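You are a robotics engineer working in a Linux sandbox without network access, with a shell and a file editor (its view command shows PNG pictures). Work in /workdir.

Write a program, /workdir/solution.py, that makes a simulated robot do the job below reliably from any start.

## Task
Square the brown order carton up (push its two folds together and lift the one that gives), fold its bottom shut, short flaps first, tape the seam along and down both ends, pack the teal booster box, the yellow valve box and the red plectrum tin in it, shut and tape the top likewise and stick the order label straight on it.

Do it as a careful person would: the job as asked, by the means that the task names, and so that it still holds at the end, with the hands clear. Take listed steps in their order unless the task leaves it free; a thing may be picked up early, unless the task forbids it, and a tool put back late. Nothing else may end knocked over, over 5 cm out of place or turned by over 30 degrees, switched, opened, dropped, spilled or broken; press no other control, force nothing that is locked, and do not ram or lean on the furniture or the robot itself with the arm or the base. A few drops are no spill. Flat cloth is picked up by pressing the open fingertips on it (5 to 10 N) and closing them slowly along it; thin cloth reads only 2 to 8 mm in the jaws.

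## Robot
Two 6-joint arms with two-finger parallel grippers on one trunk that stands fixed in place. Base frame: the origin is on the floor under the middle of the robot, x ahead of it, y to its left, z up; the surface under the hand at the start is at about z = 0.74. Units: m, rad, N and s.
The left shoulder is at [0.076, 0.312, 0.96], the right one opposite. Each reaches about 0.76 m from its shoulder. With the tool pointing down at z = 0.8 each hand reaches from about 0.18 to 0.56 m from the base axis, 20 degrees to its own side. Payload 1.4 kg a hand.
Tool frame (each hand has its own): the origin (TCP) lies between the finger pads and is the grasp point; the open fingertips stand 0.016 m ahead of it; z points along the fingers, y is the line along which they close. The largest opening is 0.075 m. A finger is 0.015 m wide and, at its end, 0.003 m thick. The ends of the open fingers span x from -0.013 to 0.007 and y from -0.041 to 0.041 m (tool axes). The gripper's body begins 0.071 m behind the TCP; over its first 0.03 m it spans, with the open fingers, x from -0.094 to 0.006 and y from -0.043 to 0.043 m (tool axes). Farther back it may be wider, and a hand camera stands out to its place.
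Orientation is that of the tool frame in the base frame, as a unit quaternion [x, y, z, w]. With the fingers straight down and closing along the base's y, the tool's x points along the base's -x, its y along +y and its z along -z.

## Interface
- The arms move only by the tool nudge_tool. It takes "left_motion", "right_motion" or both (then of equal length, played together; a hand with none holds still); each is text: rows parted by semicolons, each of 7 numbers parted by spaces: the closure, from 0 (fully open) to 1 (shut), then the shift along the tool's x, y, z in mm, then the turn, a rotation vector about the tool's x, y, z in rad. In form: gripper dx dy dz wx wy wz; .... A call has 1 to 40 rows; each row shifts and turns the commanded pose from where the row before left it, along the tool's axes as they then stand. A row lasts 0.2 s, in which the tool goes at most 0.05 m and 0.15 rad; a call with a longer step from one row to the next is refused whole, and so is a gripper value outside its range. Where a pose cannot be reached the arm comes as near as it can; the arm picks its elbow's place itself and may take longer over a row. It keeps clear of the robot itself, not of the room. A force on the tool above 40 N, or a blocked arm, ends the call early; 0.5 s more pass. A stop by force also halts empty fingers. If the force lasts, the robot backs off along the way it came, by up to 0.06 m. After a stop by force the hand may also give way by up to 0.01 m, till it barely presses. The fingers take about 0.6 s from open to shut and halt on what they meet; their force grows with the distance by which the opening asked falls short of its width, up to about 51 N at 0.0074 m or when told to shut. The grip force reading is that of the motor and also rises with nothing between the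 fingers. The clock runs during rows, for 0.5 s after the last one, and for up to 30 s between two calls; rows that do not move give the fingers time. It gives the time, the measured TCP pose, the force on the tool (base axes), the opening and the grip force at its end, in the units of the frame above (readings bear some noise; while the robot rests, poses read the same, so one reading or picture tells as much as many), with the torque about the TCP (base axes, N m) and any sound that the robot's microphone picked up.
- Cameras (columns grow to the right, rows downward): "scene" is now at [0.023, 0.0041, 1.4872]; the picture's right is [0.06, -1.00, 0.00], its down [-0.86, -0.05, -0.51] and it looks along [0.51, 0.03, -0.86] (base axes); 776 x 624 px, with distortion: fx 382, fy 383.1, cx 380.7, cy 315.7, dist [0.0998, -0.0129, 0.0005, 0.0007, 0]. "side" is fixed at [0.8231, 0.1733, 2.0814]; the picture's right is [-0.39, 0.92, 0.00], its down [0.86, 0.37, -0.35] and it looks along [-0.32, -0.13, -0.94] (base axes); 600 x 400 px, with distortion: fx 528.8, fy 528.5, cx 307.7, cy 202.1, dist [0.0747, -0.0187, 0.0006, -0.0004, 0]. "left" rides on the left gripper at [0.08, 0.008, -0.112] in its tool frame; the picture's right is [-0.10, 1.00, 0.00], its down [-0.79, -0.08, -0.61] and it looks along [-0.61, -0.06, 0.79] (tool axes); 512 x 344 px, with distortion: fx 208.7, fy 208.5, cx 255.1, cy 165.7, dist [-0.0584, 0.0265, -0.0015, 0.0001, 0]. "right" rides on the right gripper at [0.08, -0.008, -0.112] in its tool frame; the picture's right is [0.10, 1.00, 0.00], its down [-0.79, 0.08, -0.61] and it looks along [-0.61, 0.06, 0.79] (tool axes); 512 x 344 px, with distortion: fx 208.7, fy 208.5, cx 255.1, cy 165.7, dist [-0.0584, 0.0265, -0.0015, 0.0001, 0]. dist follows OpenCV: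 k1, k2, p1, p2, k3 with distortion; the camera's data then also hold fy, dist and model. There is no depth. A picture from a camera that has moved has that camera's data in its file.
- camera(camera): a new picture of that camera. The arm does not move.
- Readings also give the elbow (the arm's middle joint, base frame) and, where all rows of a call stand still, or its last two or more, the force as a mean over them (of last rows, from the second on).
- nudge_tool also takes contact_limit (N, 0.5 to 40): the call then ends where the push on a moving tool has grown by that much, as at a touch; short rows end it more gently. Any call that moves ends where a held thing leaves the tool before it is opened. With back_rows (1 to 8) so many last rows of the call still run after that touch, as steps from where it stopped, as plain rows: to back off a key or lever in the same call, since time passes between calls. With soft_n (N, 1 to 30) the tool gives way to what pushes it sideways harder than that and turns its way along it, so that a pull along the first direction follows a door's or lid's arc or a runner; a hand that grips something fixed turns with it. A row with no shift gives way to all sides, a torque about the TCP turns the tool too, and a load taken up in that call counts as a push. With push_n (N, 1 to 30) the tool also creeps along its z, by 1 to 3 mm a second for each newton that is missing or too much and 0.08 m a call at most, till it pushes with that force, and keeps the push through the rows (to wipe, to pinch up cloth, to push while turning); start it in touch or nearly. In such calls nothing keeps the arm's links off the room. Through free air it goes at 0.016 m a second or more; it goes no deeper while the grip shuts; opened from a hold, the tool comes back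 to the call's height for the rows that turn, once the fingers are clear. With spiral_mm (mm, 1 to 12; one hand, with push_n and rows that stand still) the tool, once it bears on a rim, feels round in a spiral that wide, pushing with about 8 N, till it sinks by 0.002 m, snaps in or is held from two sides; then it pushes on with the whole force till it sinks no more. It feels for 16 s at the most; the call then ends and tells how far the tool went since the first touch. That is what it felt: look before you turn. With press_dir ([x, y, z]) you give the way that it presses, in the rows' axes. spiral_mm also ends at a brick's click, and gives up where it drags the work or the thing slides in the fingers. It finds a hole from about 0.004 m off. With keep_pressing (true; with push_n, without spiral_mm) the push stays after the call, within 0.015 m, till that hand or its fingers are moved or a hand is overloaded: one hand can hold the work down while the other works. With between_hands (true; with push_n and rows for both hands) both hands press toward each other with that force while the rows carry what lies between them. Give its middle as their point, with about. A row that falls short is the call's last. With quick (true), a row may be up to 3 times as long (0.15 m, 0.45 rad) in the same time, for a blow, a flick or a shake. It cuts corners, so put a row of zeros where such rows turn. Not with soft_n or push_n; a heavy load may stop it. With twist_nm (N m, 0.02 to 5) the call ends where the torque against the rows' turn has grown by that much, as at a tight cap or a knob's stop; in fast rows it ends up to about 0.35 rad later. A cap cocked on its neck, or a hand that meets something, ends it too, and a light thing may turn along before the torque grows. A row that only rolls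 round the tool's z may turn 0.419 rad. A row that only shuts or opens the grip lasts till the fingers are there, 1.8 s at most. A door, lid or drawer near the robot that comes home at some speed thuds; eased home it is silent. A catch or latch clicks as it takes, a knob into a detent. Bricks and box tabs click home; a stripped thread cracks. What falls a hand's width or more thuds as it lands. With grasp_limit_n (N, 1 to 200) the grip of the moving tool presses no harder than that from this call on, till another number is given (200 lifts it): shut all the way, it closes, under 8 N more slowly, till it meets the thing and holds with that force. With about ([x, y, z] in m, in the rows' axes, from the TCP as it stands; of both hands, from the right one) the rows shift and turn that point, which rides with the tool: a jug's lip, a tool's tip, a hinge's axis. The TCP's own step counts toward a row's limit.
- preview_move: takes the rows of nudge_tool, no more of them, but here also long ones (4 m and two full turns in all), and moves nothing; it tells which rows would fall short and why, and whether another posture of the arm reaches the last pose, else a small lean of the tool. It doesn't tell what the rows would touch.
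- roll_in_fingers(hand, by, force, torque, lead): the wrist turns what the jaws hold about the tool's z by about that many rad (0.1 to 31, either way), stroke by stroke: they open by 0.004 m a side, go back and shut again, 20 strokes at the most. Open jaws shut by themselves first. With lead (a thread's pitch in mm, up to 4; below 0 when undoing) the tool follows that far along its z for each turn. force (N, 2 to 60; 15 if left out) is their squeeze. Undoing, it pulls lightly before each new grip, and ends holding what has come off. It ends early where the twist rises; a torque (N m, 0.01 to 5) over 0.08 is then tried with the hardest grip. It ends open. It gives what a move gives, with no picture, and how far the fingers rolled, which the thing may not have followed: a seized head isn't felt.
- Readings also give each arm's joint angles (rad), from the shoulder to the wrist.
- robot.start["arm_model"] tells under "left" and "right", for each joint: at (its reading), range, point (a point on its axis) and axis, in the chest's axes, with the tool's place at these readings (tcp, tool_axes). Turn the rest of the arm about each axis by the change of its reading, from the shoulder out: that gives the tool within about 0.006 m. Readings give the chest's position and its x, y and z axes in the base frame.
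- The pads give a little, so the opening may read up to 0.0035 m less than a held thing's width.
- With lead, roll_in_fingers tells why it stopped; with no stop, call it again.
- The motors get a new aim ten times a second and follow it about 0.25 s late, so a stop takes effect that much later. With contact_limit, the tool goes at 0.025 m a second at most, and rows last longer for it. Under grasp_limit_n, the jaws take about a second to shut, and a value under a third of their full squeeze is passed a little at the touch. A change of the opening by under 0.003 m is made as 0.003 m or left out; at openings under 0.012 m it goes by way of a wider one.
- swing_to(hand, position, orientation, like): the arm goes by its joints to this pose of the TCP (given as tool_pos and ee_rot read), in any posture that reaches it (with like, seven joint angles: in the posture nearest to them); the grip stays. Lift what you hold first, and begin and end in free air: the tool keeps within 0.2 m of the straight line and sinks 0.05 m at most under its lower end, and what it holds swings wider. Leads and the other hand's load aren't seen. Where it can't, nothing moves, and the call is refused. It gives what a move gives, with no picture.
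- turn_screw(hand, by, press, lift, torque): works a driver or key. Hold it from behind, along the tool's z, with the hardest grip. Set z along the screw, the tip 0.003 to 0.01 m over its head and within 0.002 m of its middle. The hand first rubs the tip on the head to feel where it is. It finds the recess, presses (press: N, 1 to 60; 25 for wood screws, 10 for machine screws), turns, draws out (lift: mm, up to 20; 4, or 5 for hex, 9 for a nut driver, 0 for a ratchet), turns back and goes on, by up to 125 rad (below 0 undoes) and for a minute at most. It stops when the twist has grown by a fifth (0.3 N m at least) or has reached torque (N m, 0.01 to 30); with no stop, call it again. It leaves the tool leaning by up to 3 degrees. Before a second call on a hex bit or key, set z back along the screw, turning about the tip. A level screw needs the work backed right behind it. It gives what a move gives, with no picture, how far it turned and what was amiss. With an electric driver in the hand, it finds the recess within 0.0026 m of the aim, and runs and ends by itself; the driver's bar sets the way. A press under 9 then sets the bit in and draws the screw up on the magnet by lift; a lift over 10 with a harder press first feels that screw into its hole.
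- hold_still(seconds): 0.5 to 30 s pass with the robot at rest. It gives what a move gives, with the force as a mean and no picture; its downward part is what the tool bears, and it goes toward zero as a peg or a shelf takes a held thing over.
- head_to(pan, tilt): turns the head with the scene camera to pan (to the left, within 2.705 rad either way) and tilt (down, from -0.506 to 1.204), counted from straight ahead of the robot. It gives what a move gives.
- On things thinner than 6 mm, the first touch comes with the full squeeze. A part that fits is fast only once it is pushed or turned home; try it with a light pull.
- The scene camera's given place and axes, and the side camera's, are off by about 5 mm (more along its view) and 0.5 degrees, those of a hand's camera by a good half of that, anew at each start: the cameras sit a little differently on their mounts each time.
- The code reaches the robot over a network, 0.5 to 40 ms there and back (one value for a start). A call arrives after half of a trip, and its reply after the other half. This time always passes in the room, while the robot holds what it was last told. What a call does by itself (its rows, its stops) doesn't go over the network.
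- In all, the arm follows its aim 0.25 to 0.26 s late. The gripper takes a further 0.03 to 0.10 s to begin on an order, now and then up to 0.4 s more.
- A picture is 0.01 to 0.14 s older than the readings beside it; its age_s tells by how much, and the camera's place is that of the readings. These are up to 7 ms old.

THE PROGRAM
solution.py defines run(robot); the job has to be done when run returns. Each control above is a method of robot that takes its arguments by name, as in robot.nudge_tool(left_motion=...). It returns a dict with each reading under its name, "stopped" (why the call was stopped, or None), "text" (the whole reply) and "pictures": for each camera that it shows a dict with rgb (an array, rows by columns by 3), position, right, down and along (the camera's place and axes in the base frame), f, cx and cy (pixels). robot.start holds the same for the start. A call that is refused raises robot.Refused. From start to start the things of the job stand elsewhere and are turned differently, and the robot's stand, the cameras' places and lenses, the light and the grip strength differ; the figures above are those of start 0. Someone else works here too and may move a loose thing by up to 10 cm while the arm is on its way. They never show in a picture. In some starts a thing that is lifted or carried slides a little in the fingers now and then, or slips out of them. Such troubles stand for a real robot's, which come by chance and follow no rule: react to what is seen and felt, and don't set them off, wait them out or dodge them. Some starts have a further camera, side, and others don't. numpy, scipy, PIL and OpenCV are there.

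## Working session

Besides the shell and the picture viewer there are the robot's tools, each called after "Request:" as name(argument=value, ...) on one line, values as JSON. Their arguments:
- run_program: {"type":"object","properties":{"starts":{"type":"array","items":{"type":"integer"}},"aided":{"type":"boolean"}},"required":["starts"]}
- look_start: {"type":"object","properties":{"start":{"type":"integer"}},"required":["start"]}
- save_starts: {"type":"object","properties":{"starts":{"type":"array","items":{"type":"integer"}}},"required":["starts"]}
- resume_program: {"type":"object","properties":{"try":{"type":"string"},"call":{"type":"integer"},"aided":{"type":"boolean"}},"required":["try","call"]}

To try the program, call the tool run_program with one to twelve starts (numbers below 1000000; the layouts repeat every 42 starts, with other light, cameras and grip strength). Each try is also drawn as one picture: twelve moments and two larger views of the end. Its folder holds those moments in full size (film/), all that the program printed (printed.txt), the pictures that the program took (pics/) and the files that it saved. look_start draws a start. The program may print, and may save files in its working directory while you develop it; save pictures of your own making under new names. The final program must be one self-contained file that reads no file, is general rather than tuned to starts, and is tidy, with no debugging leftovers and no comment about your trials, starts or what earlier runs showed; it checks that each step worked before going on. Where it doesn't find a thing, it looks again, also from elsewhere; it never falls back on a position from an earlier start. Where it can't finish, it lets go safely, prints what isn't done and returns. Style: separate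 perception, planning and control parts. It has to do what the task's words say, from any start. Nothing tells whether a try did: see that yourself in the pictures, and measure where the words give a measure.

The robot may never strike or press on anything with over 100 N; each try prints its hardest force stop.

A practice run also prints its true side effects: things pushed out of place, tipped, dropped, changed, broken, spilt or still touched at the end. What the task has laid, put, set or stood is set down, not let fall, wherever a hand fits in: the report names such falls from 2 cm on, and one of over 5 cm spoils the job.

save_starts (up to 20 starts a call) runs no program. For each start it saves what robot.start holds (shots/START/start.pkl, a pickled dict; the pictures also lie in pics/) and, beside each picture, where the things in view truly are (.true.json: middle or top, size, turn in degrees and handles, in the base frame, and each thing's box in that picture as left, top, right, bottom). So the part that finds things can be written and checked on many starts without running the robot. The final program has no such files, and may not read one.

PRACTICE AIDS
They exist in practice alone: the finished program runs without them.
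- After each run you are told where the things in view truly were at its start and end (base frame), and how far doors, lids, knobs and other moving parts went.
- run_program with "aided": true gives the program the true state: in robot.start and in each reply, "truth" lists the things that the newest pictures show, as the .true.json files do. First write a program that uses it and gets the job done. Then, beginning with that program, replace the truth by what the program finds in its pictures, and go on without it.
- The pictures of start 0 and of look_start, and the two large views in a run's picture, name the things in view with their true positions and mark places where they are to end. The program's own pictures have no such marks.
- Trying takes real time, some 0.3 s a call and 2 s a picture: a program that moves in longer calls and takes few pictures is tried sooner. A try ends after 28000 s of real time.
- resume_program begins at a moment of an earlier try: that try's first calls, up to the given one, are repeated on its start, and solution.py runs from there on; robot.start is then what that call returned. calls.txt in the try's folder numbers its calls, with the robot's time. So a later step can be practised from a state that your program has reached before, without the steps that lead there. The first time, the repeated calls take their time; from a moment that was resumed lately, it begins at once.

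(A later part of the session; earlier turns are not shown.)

```bash
cd /workdir; cat dev/eyes.py; cat dev/hooks.py
```

```text
class Eyes:
    """Takes pictures and finds the things in them."""
    TILT = 1.13

    def __init__(self, robot, arms):
        self.robot, self.arms = robot, arms
        self.mounts, self.last = dict.fromkeys(('scene', 'side', *HANDS), np.eye(4)), None

    def _shot(self, camera):
        return self.robot.camera(camera=camera)['pictures'][camera]

    def _head(self, pan=0.0, tilt=TILT):
        self.robot.head_to(pan=pan, tilt=tilt)

    def look(self, camera='scene', cover=()):
        arms, shot = self.arms, self._shot(camera)
        if camera in HANDS:
            tool = arms.pose(camera)
            return Picture(shot, self.mounts[camera], hand_cover(tool, arms.width(camera)), tool @ inv(arms.reading(camera)))
        return Picture(shot, self.mounts[camera], [*cover, *(part for h in HANDS for part in arm_cover(h, arms.pose(h), arms.width(h)))])

    def _views(self, cover):
        yield self.look(cover=cover)
        for pan in (0.35, -0.35):
            self._head(pan, 0.95)
            picture = self.look(cover=cover)
            self._head()
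            yield picture
        with contextlib.suppress(self.robot.Refused, KeyError):
            yield self.look('side', cover)

    def _find(self, what, finder, cover=()):
        """Looks again, and from elsewhere, for as long as the finder fails."""
        for picture in self._views(cover):
            with contextlib.suppress(Failed):
                return finder(picture)
        raise Failed('the %s is not to be seen' % what)

    def calibrate_head(self):
        self._head()
        self.mounts['scene'] = find_mount(Picture(self._shot('scene')))

    def sight(self, hand):
        """A hand camera's picture with the pose that it is read to have."""
        reading = self.arms.reading(hand)
        return Picture(self._shot(hand), cover=hand_cover(reading, self.arms.width(hand))), reading

    def misreading(self, hand, sights):
        """From that hand's sights of the carton as it was last found."""
        numbers, mount, support = find_misreading(hand, sights, self.last.shape.placed(self.last.pose))
        note(support, numbers[:6].round(1), (numbers[6:] * 1000).round(), (mount[:3, 3] * 1000).round())
        check(support > 0.55, 'the pictures of the %s hand do not agree' % hand)
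        self.mounts[hand] = mount
        return Misreading(hand, numbers)

    def room(self, gun):
        """The tray with the items may stand right at the table's left edge."""
        picture = self.look()
        edge, left = find_table_edge(picture), max(self.item(name, gun)[1, 3] for name in ITEMS) + 0.065
        return Room(edge, find_clutter(picture, edge), left, find_table_end(picture, edge, gun[1, 3] - 0.07))

    # ---------------------------------------------------------------- the carton
    def _carton(self, finder, yaw):
        def sure(picture):
            found = finder(picture, (yaw - 32, yaw + 33, 8))
            if found.support < 0.62:
                found = best_sighting([found, finder(picture, (yaw - 88, yaw + 89, 8))])
            check(found.support > 0.55, 'no carton fits')
            return found

        self.last = self._find('carton', sure)
        return self.last

    def tube(self):
        """The lying carton's pose, and the angle that it is opened to."""
        found = self._carton(find_tube, -90)
        return found.pose, found.angles

    def carton(self, level, yaw):
        """The standing carton's pose, and the angles of its upper flaps."""
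        found = self._carton(lambda picture, yaws: find_carton(picture, level, yaws), yaw)
        return found.pose, {'ends': dict(zip(HANDS, found.angles[:2])), 'flanks': dict(zip(HANDS, found.angles[2:]))}

    def carton_stands(self):
        picture, yaws = self.look(), (-138, -41, 8)
        return find_carton(picture, BOTTOM_UP, yaws, [OPEN]).evidence > find_tube(picture, yaws).evidence

    def overturning_carton(self, yaw):
        """Its pose, and the quarter turns that it has made: 0, 2, or 1 or -1 on its end. Open at the top it has the
        same outline as bottom up, but shows no tape."""
        def finder(picture, yaws):
            shut = find_carton(picture, BOTTOM_UP, yaws, [SHUT])
            taped = taped_part(picture, shut.pose, along_the_seam(BOTTOM_UP), 0.25) > 0.6
            level = shut._replace(angles=0) if taped else find_carton(picture, UPRIGHT, yaws, [OPEN])._replace(angles=2)
            on_end = find_carton_on_end(picture, yaws)
            note(level.evidence, level.support, on_end.evidence, on_end.support)
            return best_sighting([level, on_end])

        found = self._carton(finder, yaw)
        return found.pose, round(found.angles)

    def carton_has_moved(self):
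        """Since it was last found, as far as the arms let it be seen."""
        picture, (T, shape, *_) = self.look(), self.last
        found = picture.search([(card_likeness(picture), shape.surface(0.035))], TABLE, *around(T, 0.11, 30))
        with contextlib.suppress(Failed):
            found = picture.adjust(shape, found, (0.01, 0.01, 0.0005, 0.1, 0.1, 4))
        note(*apart(found, T), *picture.judge(shape.placed(found)), *picture.judge(shape.placed(T)))
        return not near(found, T, 0.012, 5) and picture.judge(shape.placed(found))[0] > picture.judge(shape.placed(T))[0] + 10

    def seam_is_taped(self, C, level):
        """The head sees the top and the near end."""
        picture = self.look()
        down_the_end = [(-END, level - down) for down in (0.012, 0.02, 0.028)]
        return taped_part(picture, C, along_the_seam(level), 0.2) > 0.9 and taped_part(picture, C, down_the_end, 0.09) > 0.5

    # ---------------------------------------------------------------- the tape gun
    def gun(self):
        return self._find('tape gun', lambda picture: find_gun(picture, (*ANYWHERE, (-180, 180, 10)), FROM_THE_HEAD))

    def gun_at_hand(self, expected):
        return find_gun(self.look('right'), around(expected), FROM_THE_HAND)

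    def held_gun(self, expected, shape, level):
        """With its roller at this height."""
        picture, roller = Picture(self._shot('scene'), self.mounts['scene']), pose(at(expected, ROLLER))
        about_roller = inv(roller) @ expected
        roller[2, 3], shape = level, shape.placed(about_roller)
        found = picture.adjust(shape, roller, (0.006, 0.006, 0.0003, 1, 1, 1), picture.colour('red', 'orange'), (6, 4, 2.5, 1.5, 1, 0.7))
        note(picture.judge(shape.placed(found))[1])
        check(picture.judge(shape.placed(found))[1] > 0.4, 'the tape gun is not held as it should be')
        return found @ about_roller

    # ---------------------------------------------------------------- the items
    def item(self, name, gun, *carton):
        """Outside the carton. The gun is left out too, for its red."""
        cover = [at(gun, corners((-0.07, -0.03, -0.03), (0.19, 0.09, 0.03)))]
        cover += [at(C, corners((-END, -FLANK, 0), (END, FLANK, UPRIGHT + FLAP))) for C in carton]
        return self._find(name, lambda picture: find_item(picture, name, (*ANYWHERE, (-90, 90, 15)), FROM_THE_HEAD), cover)

    def item_at_hand(self, name, expected):
        return find_item(self.look('left'), name, around(expected), FROM_THE_HAND)

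    def item_is_inside(self, name, C):
        picture, cell = self.look('left'), 0.005
        floor = at(C, level_grid(np.arange(-0.1, 0.1, cell), np.arange(-0.065, 0.066, cell), 0.035))
        area = (picture.sample(picture.colour(name.split()[0]) * picture.free, floor) > 0).sum() * cell ** 2
        note(area / ITEMS[name][:2].prod())
        return area > 0.15 * ITEMS[name][:2].prod()

    # ---------------------------------------------------------------- the label
    def label(self):
        return self._find('order label', lambda picture: find_label(picture, (*ANYWHERE, (-70, 71, 10)), FROM_THE_HEAD))

    def label_at_hand(self, expected):
        return find_label(self.look('right'), around(expected, 0.024, 12), FROM_THE_HAND)

    def label_is_gone(self, label):
        picture = self.look('right')
        note(picture.share(picture.colour('white'), at(label, LABEL_SHAPE.surface(0.01))))
        return picture.share(picture.colour('white'), at(label, LABEL_SHAPE.surface(0.01))) < 0

    def label_on(self, C):
        """Its pose in the carton's frame."""
        level = TABLE + UPRIGHT + BOARD / 2
        return inv(C) @ self._find('label on the carton', lambda picture: find_coloured(
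            picture, LABEL_SHAPE, LABEL_TOPS[:1], ('white',), level, around(C, 0.07, 45), FROM_THE_HEAD))

import pickle, time, traceback
np.set_printoptions(precision=3, suppress=True, linewidth=200)
import builtins
_F=open('detail.txt','w')
def print(*a):
    builtins.print(*a,file=_F,flush=True)
    if any(k in ' '.join(map(str,a[:3])) for k in('RETRY','FAILED','END','Traceback')): builtins.print(TAG[0][:2],*a)
LOG=[]; TAG=['']; JOB=[None]
def _logged(f):
    def g(s,*a,**k):
        if f.__name__=='_play':
            for h,p in a[0].items():
                m=min(p,key=lambda g:solve(h,g.T)[1]); q,v=solve(h,m.T)
                if v<0: print('  ! reach',h,round(v,3),q,'t',s.state['t'])
        try: return f(s,*a,**k)
        finally:
            extra=s.state['stopped'] or s.state['text'].split('t: ')[0]
            if extra: print('  !',s.state['t'],extra[:200])
            LOG.append(dict(t=s.state['t'],step=TAG[0],goal={h:(g.T,g.wrench) for h,g in s.goal.items()},aim=dict(s.aim),state={k:v for k,v in s.state.items() if k not in('pictures','truth')}))
    return g
Arms._play=_logged(Arms._play); Arms.wait=_logged(Arms.wait)
_sw=Arms._swing_by_robot
def _sw2(s,h,T): print('  ! swing_to',h,s.state['t'],apart(s.pose(h),T)); _sw(s,h,T)
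Arms._swing_by_robot=_sw2
def truth(rep):
    T={t['name'].replace('brown order carton','C'):t for t in rep.get('truth',[])}
    KNOWN.update({k:v['now'] for k,v in T.items() if 'now' in v})
    return T
KNOWN={}; NOTES=[]; SEEN=[{}]; WHAT=[('',())]
def note(*a): NOTES.extend(round(float(v),3) if np.ndim(v)==0 else v for v in a)
def _shot(s,cam):
    r=s.robot.camera(camera=cam); SEEN[0]=truth(r)
    LOG.append(dict(t=s.arms.state['t'],tag=TAG[0],what=WHAT[0][0],args=WHAT[0][1],cam=cam,mount=s.mounts[cam],misread={h:(m.angles,m.shift) for h,m in s.arms.misreading.items()},truth=SEEN[0],known=dict(KNOWN),shot=dict(r['pictures'][cam],rgb=cv2.imencode('.png',np.asarray(r['pictures'][cam]['rgb'],np.uint8))[1]),state={k:v for k,v in s.arms.state.items() if k not in('pictures','text','truth')}))
    return r['pictures'][cam]
Eyes._shot=_shot
def mm(v): return (np.array(v)*1000).round().astype(int)
def _report(name,a,r):
    T=SEEN[0]; c=T.get('C'); g=T.get('red tape gun'); out=[]
    if name=='tube':
        out=[mm(r[0][:2,3]),round(yaw_of(r[0])),'a',round(r[1])]
        if c: out+=['err',mm(r[0][:2,3]-c['centre'][:2]),round(yaw_of(r[0])-c['yaw'],1),KNOWN.get('C left wall')]
    elif name=='carton':
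        out=[mm(r[0][:2,3]),round(yaw_of(r[0])),*[int(v) for d in r[1].values() for v in d.values()]]
        if c: p=at(inv(r[0]),c['centre']); out+=['err',mm([p[0],abs(p[1])-.0768]),round(wrap(yaw_of(r[0])-c['yaw'],180),1),c['tilt'],flapstr(T)]
    elif name in('gun','gun_at_hand'):
        out=[mm(r[:3,3]),round(yaw_of(r))]
        if g: out+=['err',mm(r[:3,3]-g['handles'][0][:3]),round(wrap(yaw_of(r)-g['yaw']))]
    elif name=='held_gun':
        out=[mm(at(r,ROLLER)-at(a[0],ROLLER))]
        if g: out+=['err',mm(at(r,ROLLER)-at(true_gun(g,r),ROLLER))]
    elif name in('item','item_at_hand','label','label_at_hand'):
        t=T.get(a[0] if name[0]=='i' else 'order label'); out=[mm(r[:3,3]),round(yaw_of(r))]
        if t: out+=['err',mm(r[:3,3]-t['centre']),round(wrap(yaw_of(r)-t['yaw']-90*(name[0]=='l'),180))]
    elif name=='overturning_carton': out=[mm(r[0][:2,3]),round(yaw_of(r[0])),r[1],JOB[0].eyes.last.support]
    elif name=='label_on': out=[mm(r[:2,3]),round(yaw_of(r),1)]
    elif name=='room': out=[r.edge,r.left,r.right]
    elif name=='misreading': out=[a[0]]
    elif name=='carton_has_moved' and not r and not(NOTES[0]>.012): return
    else: out=[r]
    if name in('tube','carton'): out+=['sup',round(JOB[0].eyes.last.support,2)]
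    line=' '.join(map(str,out+NOTES))
    if line[:14]!=SEEN[-1].get(name): print('   >',name,JOB[0].arms.state['t'],line)
    SEEN[-1][name]=line[:14]
SEEN.append({})
def _watched(name):
    f=getattr(Eyes,name)
    def g(s,*a):
        WHAT[0]=(name,tuple(x for x in a if isinstance(x,(str,int,float,np.ndarray)))); NOTES.clear()
        try: r=f(s,*a)
        except Failed as e: print('   >',name,'FAILED',e,NOTES); raise
        try: _report(name,a,r)
        except Exception as e: print('   report error',name,repr(e))
        return r
    setattr(Eyes,name,g)
for _n in [n for n in vars(Eyes) if n[0]!='_' and n not in('look','TILT','sight')]: _watched(_n)
def say(*a): print('  ',*[round(float(v),4) if isinstance(v,float) else v for v in a])
def flapstr(T): return ' '.join('%s%s=%.0f'%(k.split()[1][0],k.split()[2][0],v['now']) for k,v in sorted(T.items()) if k.startswith('C ') and 'now' in v and abs(v['now'])>2.5 and k not in('C back wall','C right wall'))
def peek(tag,cam='scene'):
    A=JOB[0].arms; T={}
    if any(p in TAG[0] for p in PEEK): T=truth(A.robot.camera(camera=cam))
    c=T.get('C',{})
    print('  ',tag,A.state['t'],*([c.get('centre'),c.get('yaw'),c.get('tilt'),flapstr(T)] if T else []),'miss',*[(A.miss(h)*1000).round().astype(int) for h in HANDS],'F',*[A.force(h).round().astype(int) for h in HANDS]); return T
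def true_gun(g,G):
    h=np.array(g['handles'][0][:3]); d=np.array(g['centre'])-h
    z=G[:3,2]-unit(d)*(G[:3,2]@unit(d)); R=axes(z,x=d)@turn(Z,-np.degrees(np.arctan2(.017,.094)))
    return pose(h,R)
class Previewing:
    def __init__(s,r): s.r=r
    def __getattr__(s,k): return getattr(s.r,k)
    def preview_move(s,**k):
        r=s.r.preview_move(**k); t=r['text']
        if 'short' in t: print('  PV',JOB[0].arms.state['t'],re.sub(r'row (\d+)(, \d+)*',r'row \1',t)[:130].replace('\n',' | '))
        return r
def gpeek(tag,lane):
    A=JOB[0].arms; F=np.array([lane.travel,lane.across,Z]); G=A.pose('right')@inv(lane.grip); T={}
    if any(p in TAG[0] for p in PEEK): T=truth(A.robot.camera(camera='scene'))
    g=T.get('red tape gun'); c=T.get('C',{}); lam=lambda G:round(np.degrees(np.arctan2(-G[:3,0]@lane.travel,-G[2,0]))); more=[]
    if g:
        Gt=true_gun(g,G); more=['true',(F@(at(Gt,ROLLER)-lane.top)*1000).round().astype(int),lam(Gt)]
    if c: more+=[(F@(np.array(c['centre'])-lane.top)*1000).round().astype(int)[:2],c['yaw']]
    print('  ',tag,A.state['t'],(F@(at(G,ROLLER)-lane.top-lane.ahead*lane.travel-lane.higher*Z)*1000).round().astype(int),lam(G),'F',(F@A.force('right',at(inv(lane.grip),ROLLER))).round(1),'L',(F@A.force('left')).round().astype(int),*more,*re.findall('heard: (.*)',A.state['text']))
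def fpeek(tag,plan):
    A=JOB[0].arms; T={}; I=inv(shifted(plan.C,plan.level*Z))
    if any(p in TAG[0] for p in PEEK):
        T=truth(A.robot.camera(camera='scene'))
    c=T.get('C',{})
    print('  ',tag,A.state['t'],*([(at(I,c['centre'])*1000).round(),c.get('yaw'),c.get('tilt'),flapstr(T)] if T else []),*[x for h in HANDS for x in (h[0].upper(),(at(I,A.tip(h))*1000).round().astype(int),(I[:3,:3]@A.miss(h)*1000).round().astype(int),(I[:3,:3]@A.force(h)).round().astype(int))])
def flpeek(tag,plan):
    A=JOB[0].arms; T={}; I=inv(plan.C)
    if any(p in TAG[0] for p in PEEK): T=truth(A.robot.camera(camera='scene'))
    c=T.get('C'); o=[]
    if c:
        p=at(I,c['centre'])-at(I,A.tip('right')); o=['ang',round(np.degrees(np.arctan2(-p[0],p[2]))%360),'r',round(1000*np.hypot(p[0],p[2])),c['yaw'],c['tilt']]
    print('  ',mm(tag[:2]),A.state['t'],*o,*[x for h in HANDS for x in (h[0].upper(),mm(I[:3,:3]@A.miss(h)),(I[:3,:3]@A.force(h)).round().astype(int))])
def ipeek(cam='left'):
    J=JOB[0]; T=truth(J.arms.robot.camera(camera=cam))
    for k,t in T.items():
        if k.endswith(('box','tin','order label')):
            p=at(inv(J.carton),t['centre'])
            if abs(p[1])<.12: print('     ',k,(p*1000).round(),round(wrap(t['yaw']-yaw_of(J.carton),180)),t['tilt'],t['foot_top_z'])
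def freeze(o):
    if isinstance(o,Goal): return ('#Goal',o.T,o.wrench)
    if isinstance(o,dict): return {k:freeze(v) for k,v in o.items()}
    if isinstance(o,Misreading): return ('#Mis',o.__dict__)
    if isinstance(o,Room): return ('#Room',o.edge,o.clutter.astype(np.float16),o.left,o.right)
    return o
def thaw(o):
    if isinstance(o,dict): return {k:thaw(v) for k,v in o.items()}
    if isinstance(o,tuple) and len(o) and isinstance(o[0],str) and o[0]=='#Goal': return Goal(o[1],o[2][:3],ZERO,o[2][3:])
    if isinstance(o,tuple) and len(o) and isinstance(o[0],str) and o[0]=='#Room': return Room(o[1],o[2].astype(float),o[3],o[4] if len(o)>4 else None)
    if isinstance(o,tuple) and len(o) and isinstance(o[0],str) and o[0]=='#Mis': m=Misreading('left'); m.__dict__.update(o[1]); return m
    return o
SKIP=('robot','state','arms','eyes','last')
def snapshot(job): return pickle.dumps([freeze({k:v for k,v in o.__dict__.items() if k not in SKIP}) for o in (job,job.arms,job.eyes)])
def run(robot):
    job=Job(Previewing(robot)); JOB[0]=job; first=0
    if RESUME:
        _,first,snap=min(RESUME,key=lambda r:abs(r[0]-robot.start['t']))
        for o,d in zip((job,job.arms,job.eyes),pickle.loads(snap)): o.__dict__.update(thaw(d))
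    if RESUME and job.room.right is None: job.room.right=round((job.gun_home[1,3]-.207+.007)/.05)*.05-.007
    if REPLAN:
        job.spot=plan_work_spot(job.room.plus(at(job.gun_home,GUN_OUTLINE))); job.parking=plan_parking(job.room,job.gun_home,job.spot); print('spot',job.spot[:2,3],yaw_of(job.spot),'parking',job.parking[:2,3],yaw_of(job.parking))
    t0=time.time()
    try:
        for i,(name,step) in list(enumerate(job.steps()))[first:LAST+1]:
            if 'experiment' in globals() and i==LAST: TAG[0]='exp'; experiment(job); return
            TAG[0]='%d:%s'%(i,name); print(TAG[0],job.arms.state['t'],'real %.0f'%(time.time()-t0))
            LOG.append(dict(t=job.arms.state['t'],index=i,snap=snapshot(job)))
            job.attempt(step)
        LOG.append(dict(t=job.arms.state['t'],index=i+1,snap=snapshot(job)))
        print('END',job.arms.state['t'],'real %.0f'%(time.time()-t0))
    except Failed as e: print('FAILED',TAG[0],e)
    except Exception: print(traceback.format_exc()[-900:])
    finally: pickle.dump(LOG,open('log.pkl','wb'))
```

```bash
cd /workdir; cat dev/vision.py
```

```text
# ======================================================================================
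# Perception: fitting shapes to pictures
# ======================================================================================
class Shape:
    """Edges (pairs of points) and the parallelograms (a corner and two sides) that may hide them."""

    def __init__(self, lines=(), faces=()):
        self.lines, self.faces = np.reshape(lines, (-1, 2, 3)), np.reshape(faces, (-1, 3, 3))

    def __add__(self, other):
        return Shape(np.vstack([self.lines, other.lines]), np.vstack([self.faces, other.faces]))

    def placed(self, T):
        faces = self.faces @ T[:3, :3].T
        faces[:, 0] += T[:3, 3]
        return Shape(at(T, self.lines), faces)

    def hides(self, points, eye):
        corner, u, v = self.faces.transpose(1, 0, 2)
        normal, rays = np.cross(u, v), eye - points
        with np.errstate(divide='ignore', invalid='ignore'):
            part = ((corner * normal).sum(1) - points @ normal.T) / (rays @ normal.T)
            hits = points[:, None] + part[..., None] * rays[:, None] - corner
            a, b = ((hits * np.cross(p, q)).sum(2) / (normal * normal).sum(1) for p, q in ((v, normal), (normal, u)))
            return ((part * np.linalg.norm(rays, axis=1)[:, None] > 0.006) & (abs(a - 0.5) < 0.5) & (abs(b - 0.5) < 0.5)).any(1)

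    def surface(self, spacing):
        def parts(side):
            n = max(1, round(np.linalg.norm(side) / spacing))
            return (np.arange(n) + 0.5) / n

        return np.array([corner + a * u + b * v for corner, u, v in self.faces for a in parts(u) for b in parts(v)])


def loop(points):
    return np.stack([points, np.roll(points, -1, axis=0)], 1)


def panel(corner, u, v):
    return Shape(loop(np.array([corner, corner + u, corner + u + v, corner + v])), [corner, u, v])


def block(size):
    low, sides = -np.asarray(size) / 2, np.diag(size)
    rolled = [np.roll(sides, k, axis=0) for k in range(3)]
    return Shape([[low + i * v + j * w, low + i * v + j * w + u] for u, v, w in rolled for i in (0, 1) for j in (0, 1)],
                 [[low + i * u, v, w] for u, v, w in rolled for i in (0, 1)])


def ring(middle, radius, count=24):
    return middle + radius * np.array([heading(deg) for deg in np.arange(count) * 360 / count])


def drum(middle, radius, height):
    low, high = (ring(middle + way * height / 2 * Z, radius) for way in (-1, 1))
    return Shape(np.vstack([loop(low), loop(high)]), [[a, b - a, height * Z] for a, b in loop(low)]
                 + [[rim[k], rim[k + 2] - rim[k], rim[k - 10] - rim[k]] for rim in (low, high) for k in range(0, 12, 2)])


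class Picture:
    """A camera's picture and the geometry that it was taken with. Its given pose is corrected for how it sits on its
    mount, and for where its carrier really is. It is blind behind each set of points in cover."""

    def __init__(self, shot, mount=np.eye(4), cover=(), carrier=np.eye(4)):
        self.rgb = np.asarray(shot['rgb'], np.float32)
        self.camera = carrier @ pose(shot['position'], np.column_stack([shot['right'], shot['down'], shot['along']])) @ mount
        self.focal = np.array([shot['f'], shot.get('fy', shot['f'])])
        self.centre = np.array([shot['cx'], shot['cy']])
        self.dist = np.array(shot.get('dist', np.zeros(5)), float)
        self.sharp, self.soft = self._channels(0.6) * np.float32([1, 2.5, 1.5]), self._channels(1.2)
        self.free = np.ones(self.rgb.shape[:2], np.float32)
        for points in cover:
            cv2.fillConvexPoly(self.free, cv2.convexHull(np.int32(self.project(points))), 0)
        self.free = cv2.erode(self.free, np.ones((7, 7)), borderValue=0)

    def _channels(self, blur):
        """Lightness, red over green, and green over blue, all as logarithms: shadows change only the first."""
        red, green, blue = np.log(cv2.GaussianBlur(self.rgb, (0, 0), blur) + 8).transpose(2, 0, 1)
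        return np.dstack([(red + green + blue) / 3, red - green, green - blue])

    def near_edge(self):
        """For each of eight directions, from -1 to 1: how near each pixel is to a straight edge that runs that way."""
        layers = []
        for along, across in ((heading(deg)[:2], heading(deg + 90)[:2]) for deg in np.arange(0, 180, 22.5)):
            grid = np.dstack(np.meshgrid(*[np.arange(-6, 7)] * 2))
            kernel = grid @ across * np.exp(-(grid @ across / 1.2) ** 2 - (grid @ along / 5) ** 2)
            step = np.linalg.norm(cv2.filter2D(self.sharp, -1, 2 * kernel / np.abs(kernel).sum()), axis=2)
            layers.append(cv2.GaussianBlur(cv2.dilate(np.float32(above(step, 0.11, 0.06)), np.ones((4, 4))), (0, 0), 2) * self.free)
        return np.vstack(layers)

    def project(self, points):
        local = at(inv(self.camera), points)
        depth = np.maximum(local[..., 2], 1e-3)
        x, y = np.clip(local[..., 0] / depth, -2, 2), np.clip(local[..., 1] / depth, -2, 2)
        k1, k2, p1, p2, k3 = self.dist
        r2 = x * x + y * y
        gain = 1 + r2 * (k1 + r2 * (k2 + r2 * k3))
        bent = np.stack([x * gain + 2 * p1 * x * y + p2 * (r2 + 2 * x * x), y * gain + p1 * (r2 + 2 * y * y) + 2 * p2 * x * y], -1)
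        return bent * self.focal + self.centre

    @staticmethod
    def read(image, pixels):
        rows = np.float32(pixels).reshape(-1, pixels.shape[-2], 2)
        values = cv2.remap(image, rows, None, cv2.INTER_LINEAR, borderMode=cv2.BORDER_REPLICATE)
        return values.reshape(pixels.shape[:-1] + image.shape[2:])

    def sample(self, image, points):
        return self.read(image, self.project(points))

    def spots(self, shape):
        """Places every few pixels along the visible edges: the number of each one's edge, and how far along that it is."""
        ends = self.project(shape.lines)
        counts = np.clip(np.round(np.linalg.norm(ends[:, 1] - ends[:, 0], axis=1) / 4), 1, 150).astype(int)
        index, part = np.repeat(np.arange(len(counts)), counts), np.concatenate([(np.arange(n) + 0.5) / n for n in counts])
        points = along_lines(shape, index, part)
        seen = (self.sample(self.free, points) > 0.5) & ~shape.hides(points, self.camera[:3, 3])
        return index[seen], part[seen]

    def edges_across(self, shape, index, part, offsets, likeness=None):
        """For each such place its pixel and normal, and how clear an edge the picture has at each offset from it.
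        With a likeness, only edges count at which that changes too."""
        pixels = self.project(along_lines(shape, index, part))
        along = self.project(along_lines(shape, index, part + 0.01)) - pixels
        along /= np.linalg.norm(along, axis=1, keepdims=True) + 1e-9
        normal = along[:, ::-1] * (1, -1)

        def across(image, shift):
            strip = pixels[:, None] + (offsets[:, None] + shift) * normal[:, None]
            return sum(self.read(image, strip + k * along[:, None]) for k in (-2.5, -1.25, 0, 1.25, 2.5)) / 5

        before, after = across(self.sharp, -1), across(self.sharp, 1)
        step = np.linalg.norm(after - before, axis=2)
        plain = step * (np.exp(before[..., 0]) + np.exp(after[..., 0]))
        peak = (plain > np.roll(plain, 1, axis=1)) & (plain >= np.roll(plain, -1, axis=1))
        peak[:, [0, -1]] = False
        border = 1 if likeness is None else abs(across(likeness, 2) - across(likeness, -2)) / 2
        return pixels, normal, peak * border * step ** 2 / (step ** 2 + 0.07 ** 2)

    def judge(self, shape):
        """How well the picture bears out the visible edges: summed over their length, and as a mean from 0 to 1.
        Edges that fall together count once."""
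        index, part = self.spots(shape)
        if not len(index):
            return 0.0, 0.0
        offsets = np.arange(-2.5, 2.6, FINE)
        pixels, _, clear = self.edges_across(shape, index, part, offsets)
        support, weight = (clear * np.exp(-offsets ** 2 / 3)).max(1), 1 / np.exp(-cdist(pixels, pixels, 'sqeuclidean') / 8).sum(1)
        return weight @ (support - 0.4), np.average(support, weights=weight)

    def pulls(self, shapes, offsets, likeness):
        """For places on the first shape's edges: how far off the other shapes' are, and the picture's edges there."""
        index, part = self.spots(shapes[0])
        check(len(index) > 8, 'the thing is out of view')
        pixels, normal, clear = self.edges_across(shapes[0], index, part, offsets, likeness)
        moved = self.project(np.array([along_lines(shape, index, part) for shape in shapes[1:]]))
        return ((moved - pixels) * normal).sum(2).T, clear

    def fit(self, shape_of, start, spread, windows=(3, 2, 1.2, 0.8), likeness=None):
        return fit_edges([(self, shape_of, likeness)], start, spread, windows)

    def share(self, likeness, points):
        """The mean likeness at those of the points that are in view."""
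        free = self.sample(self.free, points)
        check(free.mean() > 0.2, 'the thing is out of view')
        return np.average(self.sample(likeness, points), weights=free)

    def on_edges(self, shape, index, part, shifts=ZERO):
        """For places on a shape's edges, shifted so: how near each is to an edge of the picture that runs the same way."""
        run = np.diff(self.project(shape.lines), axis=1)[index, 0]
        layer = np.round(np.arctan2(run[:, 1], run[:, 0]) / np.pi * 8) % 8
        pixels = self.project(shifts + along_lines(shape, index, part))
        rows = np.clip(pixels[..., 1], 0, len(self.rgb) - 1) + layer * len(self.rgb)
        return self.read(self.near_edge, np.stack([pixels[..., 0], rows], -1))

    def search(self, patches, level, xs, ys, yaws, outline=None):
        """The pose in which the points of each patch lie best on their likeness, and the outline on edges."""
        def outline_fits(places, deg):
            shape = outline.placed(pose(places.mean(0), turn(Z, deg)))
            index, part = (values[::3] for values in self.spots(shape))
            return self.on_edges(shape, index, part, places[:, None] - places.mean(0)).mean(1) if len(index) else 0.0

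        def score(places, deg):
            return (sum(self.sample(likeness, places[:, None] + points @ turn(Z, deg).T).mean(1) for likeness, points in patches)
                    + (1.5 * outline_fits(places, deg) if outline else 0))

        patches = [(likeness * self.free, points) for likeness, points in patches]
        grids = [np.arange(*grid) for grid in (xs, ys, yaws)]
        for shrink in (3, 9, None):
            places = level_grid(*grids[:2], level).reshape(-1, 3)
            scores = np.array([score(places, deg) for deg in grids[2]])
            row, column = np.unravel_index(scores.argmax(), scores.shape)
            found = (*places[column, :2], grids[2][row])
            if not shrink:
                return flat_pose(*found, level)
            grids = [value + np.arange(-4, 5) * grid[2] / shrink for value, grid in zip(found, (xs, ys, yaws))]

    def adjust(self, shape, T, spread, likeness=None, windows=(4, 2.5, 1.5, 1, 0.7)):
        """The pose near this one at which the shape's edges lie on the picture's. The spread is in m and degrees."""
        return T @ small_pose(*self.fit(lambda *error: shape.placed(T @ small_pose(*error)), np.zeros(6), spread, windows, likeness))

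    def colour(self, *names):
        """From -1 to 1, how much each pixel looks like one of these. Print is smoothed over."""
        light, red, yellow = self.soft.transpose(2, 0, 1)
        light = light - np.percentile(light, 70)
        limits = {'red': [(red, 0.48, 0.12), (red - 1.5 * yellow, 0.05, 0.12)], 'teal': [(-red, 0.2, 0.12)],
                  'yellow': [(yellow - 2 * red, 0.3, 0.15), (yellow, 0.75, 0.15)],
                  'orange': [(red, 0.36, 0.06), (yellow, 0.58, 0.08), (2.5 * red - yellow, 0.0, 0.1)],
                  'white': [(light, -0.3, 0.15), (-yellow, -0.27, 0.06)], 'dark': [(-light, 0.45, 0.15), (-yellow, -0.22, 0.06)]}
        likeness = np.float32(np.max([np.min([above(*limit) for limit in limits[name]], axis=0) for name in names], axis=0))
        return cv2.morphologyEx(likeness, cv2.MORPH_CLOSE, cv2.getStructuringElement(cv2.MORPH_ELLIPSE, (7, 7)))


FINE = 0.25                                                  # pixels between samples across an edge


def fit_edges(views, start, spread, windows):
    """The numbers, about so far from the given ones, for which each view's shape has its edges on its picture's."""
    start, spread = np.array(start, float), np.array(spread, float)
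    change, nudges = np.zeros(len(start)), np.eye(len(start) + 1, len(start), -1) * 0.01
    for window in windows:
        offsets, more = np.arange(-3.5 * window, 3.5 * window, FINE), np.zeros(len(start))
        moves, clear = map(np.vstack, zip(*(picture.pulls([shape_of(*start + (change + d) * spread) for d in nudges], offsets, likeness)
                                            for picture, shape_of, likeness in views)))
        slope = moves / 0.01
        for _ in range(12):
            pull = clear * np.exp(-0.5 * ((offsets - (slope @ more)[:, None]) / window) ** 2)
            weight = 1 / (pull.sum(1) + 0.15) / (2 * window) ** 2
            more = np.linalg.solve((slope.T * weight * pull.sum(1)) @ slope + np.eye(len(start)),
                                   slope.T @ (weight * (pull @ offsets)) - change)
        change += more
    return start + change * spread


def small_pose(x, y, z, *spin):
    return pose([x, y, z], Rotation.from_rotvec(np.radians(spin)).as_matrix())


def along_lines(shape, index, part):
    lines = shape.lines[index]
    return lines[:, 0] + part[:, None] * (lines[:, 1] - lines[:, 0])


def level_grid(xs, ys, level):
    return np.stack(np.meshgrid(xs, ys, [level], indexing='ij'), -1)[:, :, 0]


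def above(values, limit, softness):
    """From -1 well below the limit to 1 well above it."""
    return np.clip((values - limit) / softness, -1, 1)


# ======================================================================================
# Perception: the shapes and colours of the things
# ======================================================================================
PLATE = panel(np.array([-0.079, -0.432, 0.86]), 0.241 * X, 0.864 * Y)


def hand_cover(tool, width):
    """The fingers and the body of a gripper."""
    finger = np.vstack([corners((-0.013, -0.001, 0.012), (0.007, 0.003, 0.017)), corners((-0.03, -0.001, -0.03), (0.007, 0.012, -0.03)),
                        corners((-0.08, -0.001, -0.07), (0.007, 0.024, -0.055))]) + width / 2 * Y
    return [at(tool, part) for part in (finger, finger * (1, -1, 1), corners((-0.094, -0.05, -0.14), (0.008, 0.05, -0.066)))]


def find_mount(picture):
    """How the head camera really sits, from the outline of the plate that the robot's arms stand on."""
    def plate(*error):
        return PLATE.placed(picture.camera @ inv(small_pose(*error)) @ inv(picture.camera))

    middle = level_grid(np.arange(0.02, 0.13, 0.01), np.arange(-0.15, 0.15, 0.01), 0.86).reshape(-1, 3)
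    grey = np.median(picture.sample(picture.soft, middle), axis=0)[1:]
    slope = np.linalg.norm(np.dstack(np.gradient(picture.soft, axis=(0, 1))), axis=2)
    _, regions = cv2.connectedComponents(np.uint8((slope < 0.04) & (np.linalg.norm(picture.soft[..., 1:] - grey, axis=2) < 0.17)))
    own = np.median(picture.sample(np.float32(regions), middle))
    likeness = 2 * cv2.morphologyEx(cv2.dilate(np.float32(regions == own), np.ones((3, 3))), cv2.MORPH_CLOSE, np.ones((5, 5))) - 1
    return small_pose(*picture.fit(plate, np.zeros(6), (0.005, 0.005, 0.01, 0.5, 0.5, 0.5), (8, 5, 3, 2, 1.2, 0.8, 0.6), likeness))


def find_misreading(hand, sights, shape):
    """How an arm's readings are off and how its camera sits, from its pictures of a shape whose place is known.
    A sight is a picture and the tool's reading. Also tells how well the pictures agree then."""
    def seen(picture, reading, *numbers):
        carrier = Misreading(hand, numbers[:9]).true(reading) @ inv(reading)
        return shape.placed(picture.camera @ inv(carrier @ picture.camera @ small_pose(*numbers[9:])))

    def outline_fits(numbers):
        return sum(picture.on_edges(view(*numbers), *spots).sum() for (picture, view, _), spots in zip(views, outlines))

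    views = [(picture, functools.partial(seen, picture, reading), None) for picture, reading in sights if len(picture.spots(shape)[0]) > 40]
    check(len(views) > 2, 'the hand does not see the carton')
    outlines = [picture.spots(shape) for picture, *_ in views]
    wrists = itertools.product(np.arange(-7, 7.1, 1.75), np.arange(-4.5, 4.6, 1.5), np.arange(-6, 6.1, 2))
    start = max((np.r_[ZERO, wrist, np.zeros(9)] for wrist in wrists), key=outline_fits)
    numbers = fit_edges(views, start, (*Misreading.DOUBT, 0.0025, 0.0025, 0.004, 0.3, 0.3, 0.3), (6, 4, 3, 2, 1.5, 1))
    return numbers[:9], small_pose(*numbers[9:]), np.mean([picture.judge(view(*numbers))[1] for picture, view, _ in views])


def arm_cover(hand, tool, width):
    joints, cube = chain(hand, nearest_posture(hand, tool))[1], corners(-0.045 * np.ones(3), 0.045 * np.ones(3))
    links = [np.vstack([a + cube, b + cube]) for a, b in zip(joints, [*joints[1:5], at(tool, (-0.044, 0, -0.12))])]
    return links + hand_cover(tool, width) + [at(tool, corners((0, -0.02, -0.135), (0.1, 0.02, -0.09)))]


def tube_shape(angle, upper=(0, 0, 0, 0), lower=True):
    """The carton standing round its middle. The upper flaps' angles: left and right end, left and right flank."""
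    across = WIDTH / 2 * heading(angle)
    inner = np.array([-LENGTH / 2 * X + across, -LENGTH / 2 * X - across, LENGTH / 2 * X - across, LENGTH / 2 * X + across])
    shape = Shape()
    for (start, end), folded, long in zip(loop(inner), np.take(upper, (0, 3, 1, 2)), (0, 1, 0, 1)):
        along = unit(end - start)
        out, half = np.cross(along, Z), (HEIGHT + 0.001) / 2 - BOARD * (1 - long)
        start, side = start + BOARD * out, end - start
        wall = panel(start - half * Z, side, 2 * half * Z)
        up = cos(folded) * Z - sin(folded) * out
        hinge = start + half * Z + BOARD / 2 * (np.cross(along, up) - out) + SLOT * along
        flap = panel(hinge, side - 2 * SLOT * along, (FLAP + 0.0015 * long) * up)
        foot = panel(start - half * Z + SLOT * along, side - 2 * SLOT * along, -(FLAP + 0.0015 * long) * Z)
        shape += Shape(flap.lines[int(folded < 25):], flap.faces) + Shape(wall.lines[[3] if lower else [0, 3]], wall.faces)
        shape += Shape(foot.lines[1:], foot.faces) if lower else Shape()
    return shape


SLOT = 0.002


def lying_tube(angle):
    return tube_shape(angle).placed(pose(BOARD * Z + WIDTH / 2 * (cos(angle) * X + sin(angle) * Z), turn(X, 90)))


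OPEN, SHUT = (0, 0, 0, 0), (93, 93, 90, 90)
STAGES = (OPEN, (93, 93, 0, 0), (93, 93, 0, 54), (93, 93, 54, 54), SHUT)
ON_END = block((BOTTOM_UP, 2 * FLANK - 0.001, 2 * END - 0.001)).placed(pose(END * Z))


def standing_carton(level, flaps, angle=90):
    """Taped shut, it is a plain block."""
    if tuple(flaps) == SHUT:
        return block((2 * END - 0.001, 2 * FLANK - 0.001, level)).placed(pose(level / 2 * Z))
    return tube_shape(angle, flaps, level == BOTTOM_UP).placed(pose((level - (HEIGHT + 0.001) / 2) * Z))


def card_likeness(picture):
    """Card is a little redder than the table's wood, in light and shade alike. Tape and deep shadow tell nothing."""
    light, red, yellow = picture.soft.transpose(2, 0, 1)
    table = picture.sample(picture.soft, level_grid(np.arange(0.38, 0.8, 0.01), np.arange(-0.5, 0.3, 0.01), TABLE)).reshape(-1, 3)
    table = table[table[:, 2] > 0.7 * np.median(table[:, 2])]
    tint = red - 0.5 * yellow - np.percentile(table[:, 1] - 0.5 * table[:, 2], 30)
    likeness = np.minimum(above(tint, 0.03, 0.02), above(yellow, 0.55 * np.median(table[:, 2]), 0.04))
    likeness[(red > np.median(table[:, 1]) + 0.25) | (light < np.median(table[:, 0]) - 1.5)] = 0
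    return likeness


Sighting = collections.namedtuple('Sighting', 'pose shape angles evidence support')


def fit_carton(picture, shape_of, T, angle, doubt):
    """The shape depends on the angle between the walls."""
    x, y, yaw, angle = picture.fit(lambda x, y, yaw, angle: shape_of(angle).placed(flat_pose(x, y, yaw)),
                                   (*T[:2, 3], yaw_of(T), angle), (0.01, 0.01, 4, doubt))
    T, shape = flat_pose(x, y, yaw), shape_of(angle)
    return Sighting(T, shape, angle, *picture.judge(shape.placed(T)))


def best_sighting(sightings):
    return max(sightings, key=lambda sighting: sighting.evidence)


def search_carton(picture, likeness, shape, yaws):
    return picture.search([(likeness, shape.surface(0.035))], TABLE, (0.26, 0.66, 0.015), (-0.27, 0.28, 0.015), yaws, shape)


def find_tube(picture, yaws):
    """The carton flat or lying as a tube, with the angle that it is opened to."""
    likeness = card_likeness(picture)
    return best_sighting(fit_carton(picture, lying_tube, search_carton(picture, likeness, lying_tube(angle), yaws), angle, doubt)
                         for angle, doubt in [(2, 0.5), *[(deg, 5) for deg in (15, 30, 45, 60)], *[(deg, 2.5) for deg in (72, 80, 87, 94, 101)]])


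def find_carton(picture, level, yaws, stages=STAGES):
    """The standing carton, with the angles of its upper flaps."""
    likeness, found = card_likeness(picture), []

    def fit(flaps, T):
        return fit_carton(picture, functools.partial(standing_carton, level, flaps), T, 90, 2)._replace(angles=flaps)

    for flaps in stages:
        found.append(fit(np.array(flaps), search_carton(picture, likeness, standing_carton(level, flaps), yaws)))
    best = best_sighting(found)
    for _ in range(2 * (len(stages) > 1 and tuple(best.angles) != SHUT)):
        flaps = best.angles
        for k in (3, 2, 1, 0):
            options = [np.where(np.arange(4) == k, angle, flaps) for angle in range(-9, 110 if k < 2 else 91, 3)]
            flaps = max(options, key=lambda option: picture.judge(standing_carton(level, option).placed(best.pose))[0]
                        - 3 * (abs(option[k] - flaps[k]) > 12))
        best = fit(flaps, best.pose)
    return best


def find_carton_on_end(picture, yaws):
    """Half turned over, with its taped bottom towards the robot (1) or away from it (-1)."""
    found = fit_carton(picture, lambda _: ON_END, search_carton(picture, card_likeness(picture), ON_END, yaws), 90, 1)
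    taped = taped_part(picture, found.pose, [(along - BOTTOM_UP / 2, 2 * END) for along in (0.01, 0.02, 0.03)], 0.15) > 0.5
    return found._replace(angles=1 if taped else -1)


def along_the_seam(level):
    return [(along, level + BOARD / 2) for along in np.arange(-0.1, 0.101, 0.01)]


def taped_part(picture, C, places, contrast):
    """Of these places (along the carton, height) on its middle line. Tape is yellower than the card beside it."""
    yellow = picture.sample(picture.soft[..., 2], at(C, [[(x, aside, z) for aside in (-0.055, -0.007, 0.007, 0.055)] for x, z in places]))
    note(np.percentile(yellow[:, 1:3].min(1) - yellow[:, [0, 3]].min(1), [10, 50]).round(2))
    return np.mean(yellow[:, 1:3].min(1) > yellow[:, [0, 3]].min(1) + contrast)


TAPE_ROLL = drum(ROLL, ROLL_RADIUS, 0.048) + Shape(loop(ring(ROLL + 0.025 * Z, 0.0375)))
GUN = block((0.122, 0.021, 0.032)).placed(pose(0.003 * X)) + TAPE_ROLL + drum(ROLLER, ROLLER_RADIUS, 0.048)
GUN_TOPS = (('red', level_grid(np.arange(-0.05, 0.06, 0.01), (-0.006, 0.006), 0.016).reshape(-1, 3)),
            ('red', np.vstack([ring(ROLL + 0.025 * Z, radius, 12) for radius in (0.012, 0.03)])), ('orange', ring(ROLL + 0.024 * Z, 0.046)))
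LABEL_SHAPE = panel(-LABEL / 2, LABEL * X, LABEL * Y)
LABEL_TOPS = (('white', LABEL_SHAPE.surface(0.01)),
              ('dark', np.array([[x, y, -0.002] for x in np.arange(-0.02, 0.07, 0.01) for y in (-0.045, 0.045)]
                                + [[0.066, y, -0.002] for y in np.arange(-0.04, 0.041, 0.01)])))
FROM_THE_HEAD = (0.005, 0.005, 0.0005, 0.1, 0.1, 4)         # doubt about the pose of a thing that lies level
FROM_THE_HAND = (0.006, 0.006, 0.006, 2.5, 2.5, 4)
ANYWHERE = ((0.2, 0.85, 0.012), (-0.6, 0.48, 0.012))


def around(T, distance=0.03, angle=15):
    """Search ranges round a pose."""
    return *[(v - distance, v + distance + 0.001, distance / 6) for v in T[:2, 3]], (yaw_of(T) - angle, yaw_of(T) + angle + 1, angle / 3)


def find_coloured(picture, shape, tops, outline, level, ranges, doubt):
    """The pose of a thing, first by the colours of its top, then by its outline."""
    patches = [(picture.colour(name), points) for name, points in tops]
    T = picture.adjust(shape, picture.search(patches, level, *ranges), doubt, picture.colour(*outline))
    match = np.mean([picture.share(likeness, at(T, points)) for likeness, points in patches])
    note(match)
    check(match > 0.4, 'the thing is not there')
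    return flat_pose(*T[:2, 3], yaw_of(T), T[2, 3])


def find_gun(picture, ranges, doubt):
    return find_coloured(picture, GUN, GUN_TOPS, ('red', 'orange'), GUN_LEVEL, ranges, doubt)


def find_label(picture, ranges, doubt):
    return find_coloured(picture, LABEL_SHAPE, LABEL_TOPS, ('white',), LABEL_LEVEL, ranges, doubt)


def find_item(picture, name, ranges, doubt):
    colour, shape = name.split()[0], block(ITEMS[name])
    return find_coloured(picture, shape, [(colour, shape.surface(0.014))], (colour, 'white'), TRAY_LEVEL + ITEMS[name][2] / 2, ranges, doubt)


def find_table_edge(picture):
    """How far ahead the table begins."""
    xs = np.arange(0.14, 0.42, 0.002)
    light = np.log(picture.sample(picture.rgb, level_grid(xs, np.arange(-0.45, 0.25, 0.004), TABLE))[..., 0] + 10)
    return xs[last_step(light)] - 0.004


def find_table_end(picture, edge, within):
    """Where the table ends on the right."""
    ys = np.arange(within - 0.25, within, 0.002)
    light = np.log(picture.sample(picture.rgb, level_grid(np.arange(edge + 0.02, edge + 0.2, 0.004), ys, TABLE))[..., 0] + 10)
    return ys[last_step(light.T)] - 0.004


def last_step(light):
    """The last row at which all the columns get much lighter."""
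    steps = np.median(light[6:] - light[:-6], axis=1)
    return 3 + np.flatnonzero(steps > 0.5 * steps.max())[-1]


def find_clutter(picture, edge):
    """Points round whatever stands on the table and is less brown than it."""
    xs, ys = np.arange(edge + 0.015, 0.75, 0.004), np.arange(-0.33, 0.40, 0.004)
    colours = cv2.blur(picture.sample(picture.rgb, level_grid(xs, ys, TABLE)), (3, 3))
    blueness = (colours[..., 2] + 3) / (colours[..., 0] + 3)
    other = (blueness > 1.45 * np.percentile(blueness, 30)).astype(np.uint8)
    other = cv2.morphologyEx(other, cv2.MORPH_OPEN, np.ones((3, 3), np.uint8))
    rows, columns = np.nonzero(other - cv2.erode(other, np.ones((3, 3), np.uint8)))
    return np.column_stack([xs[rows], ys[columns]])
```

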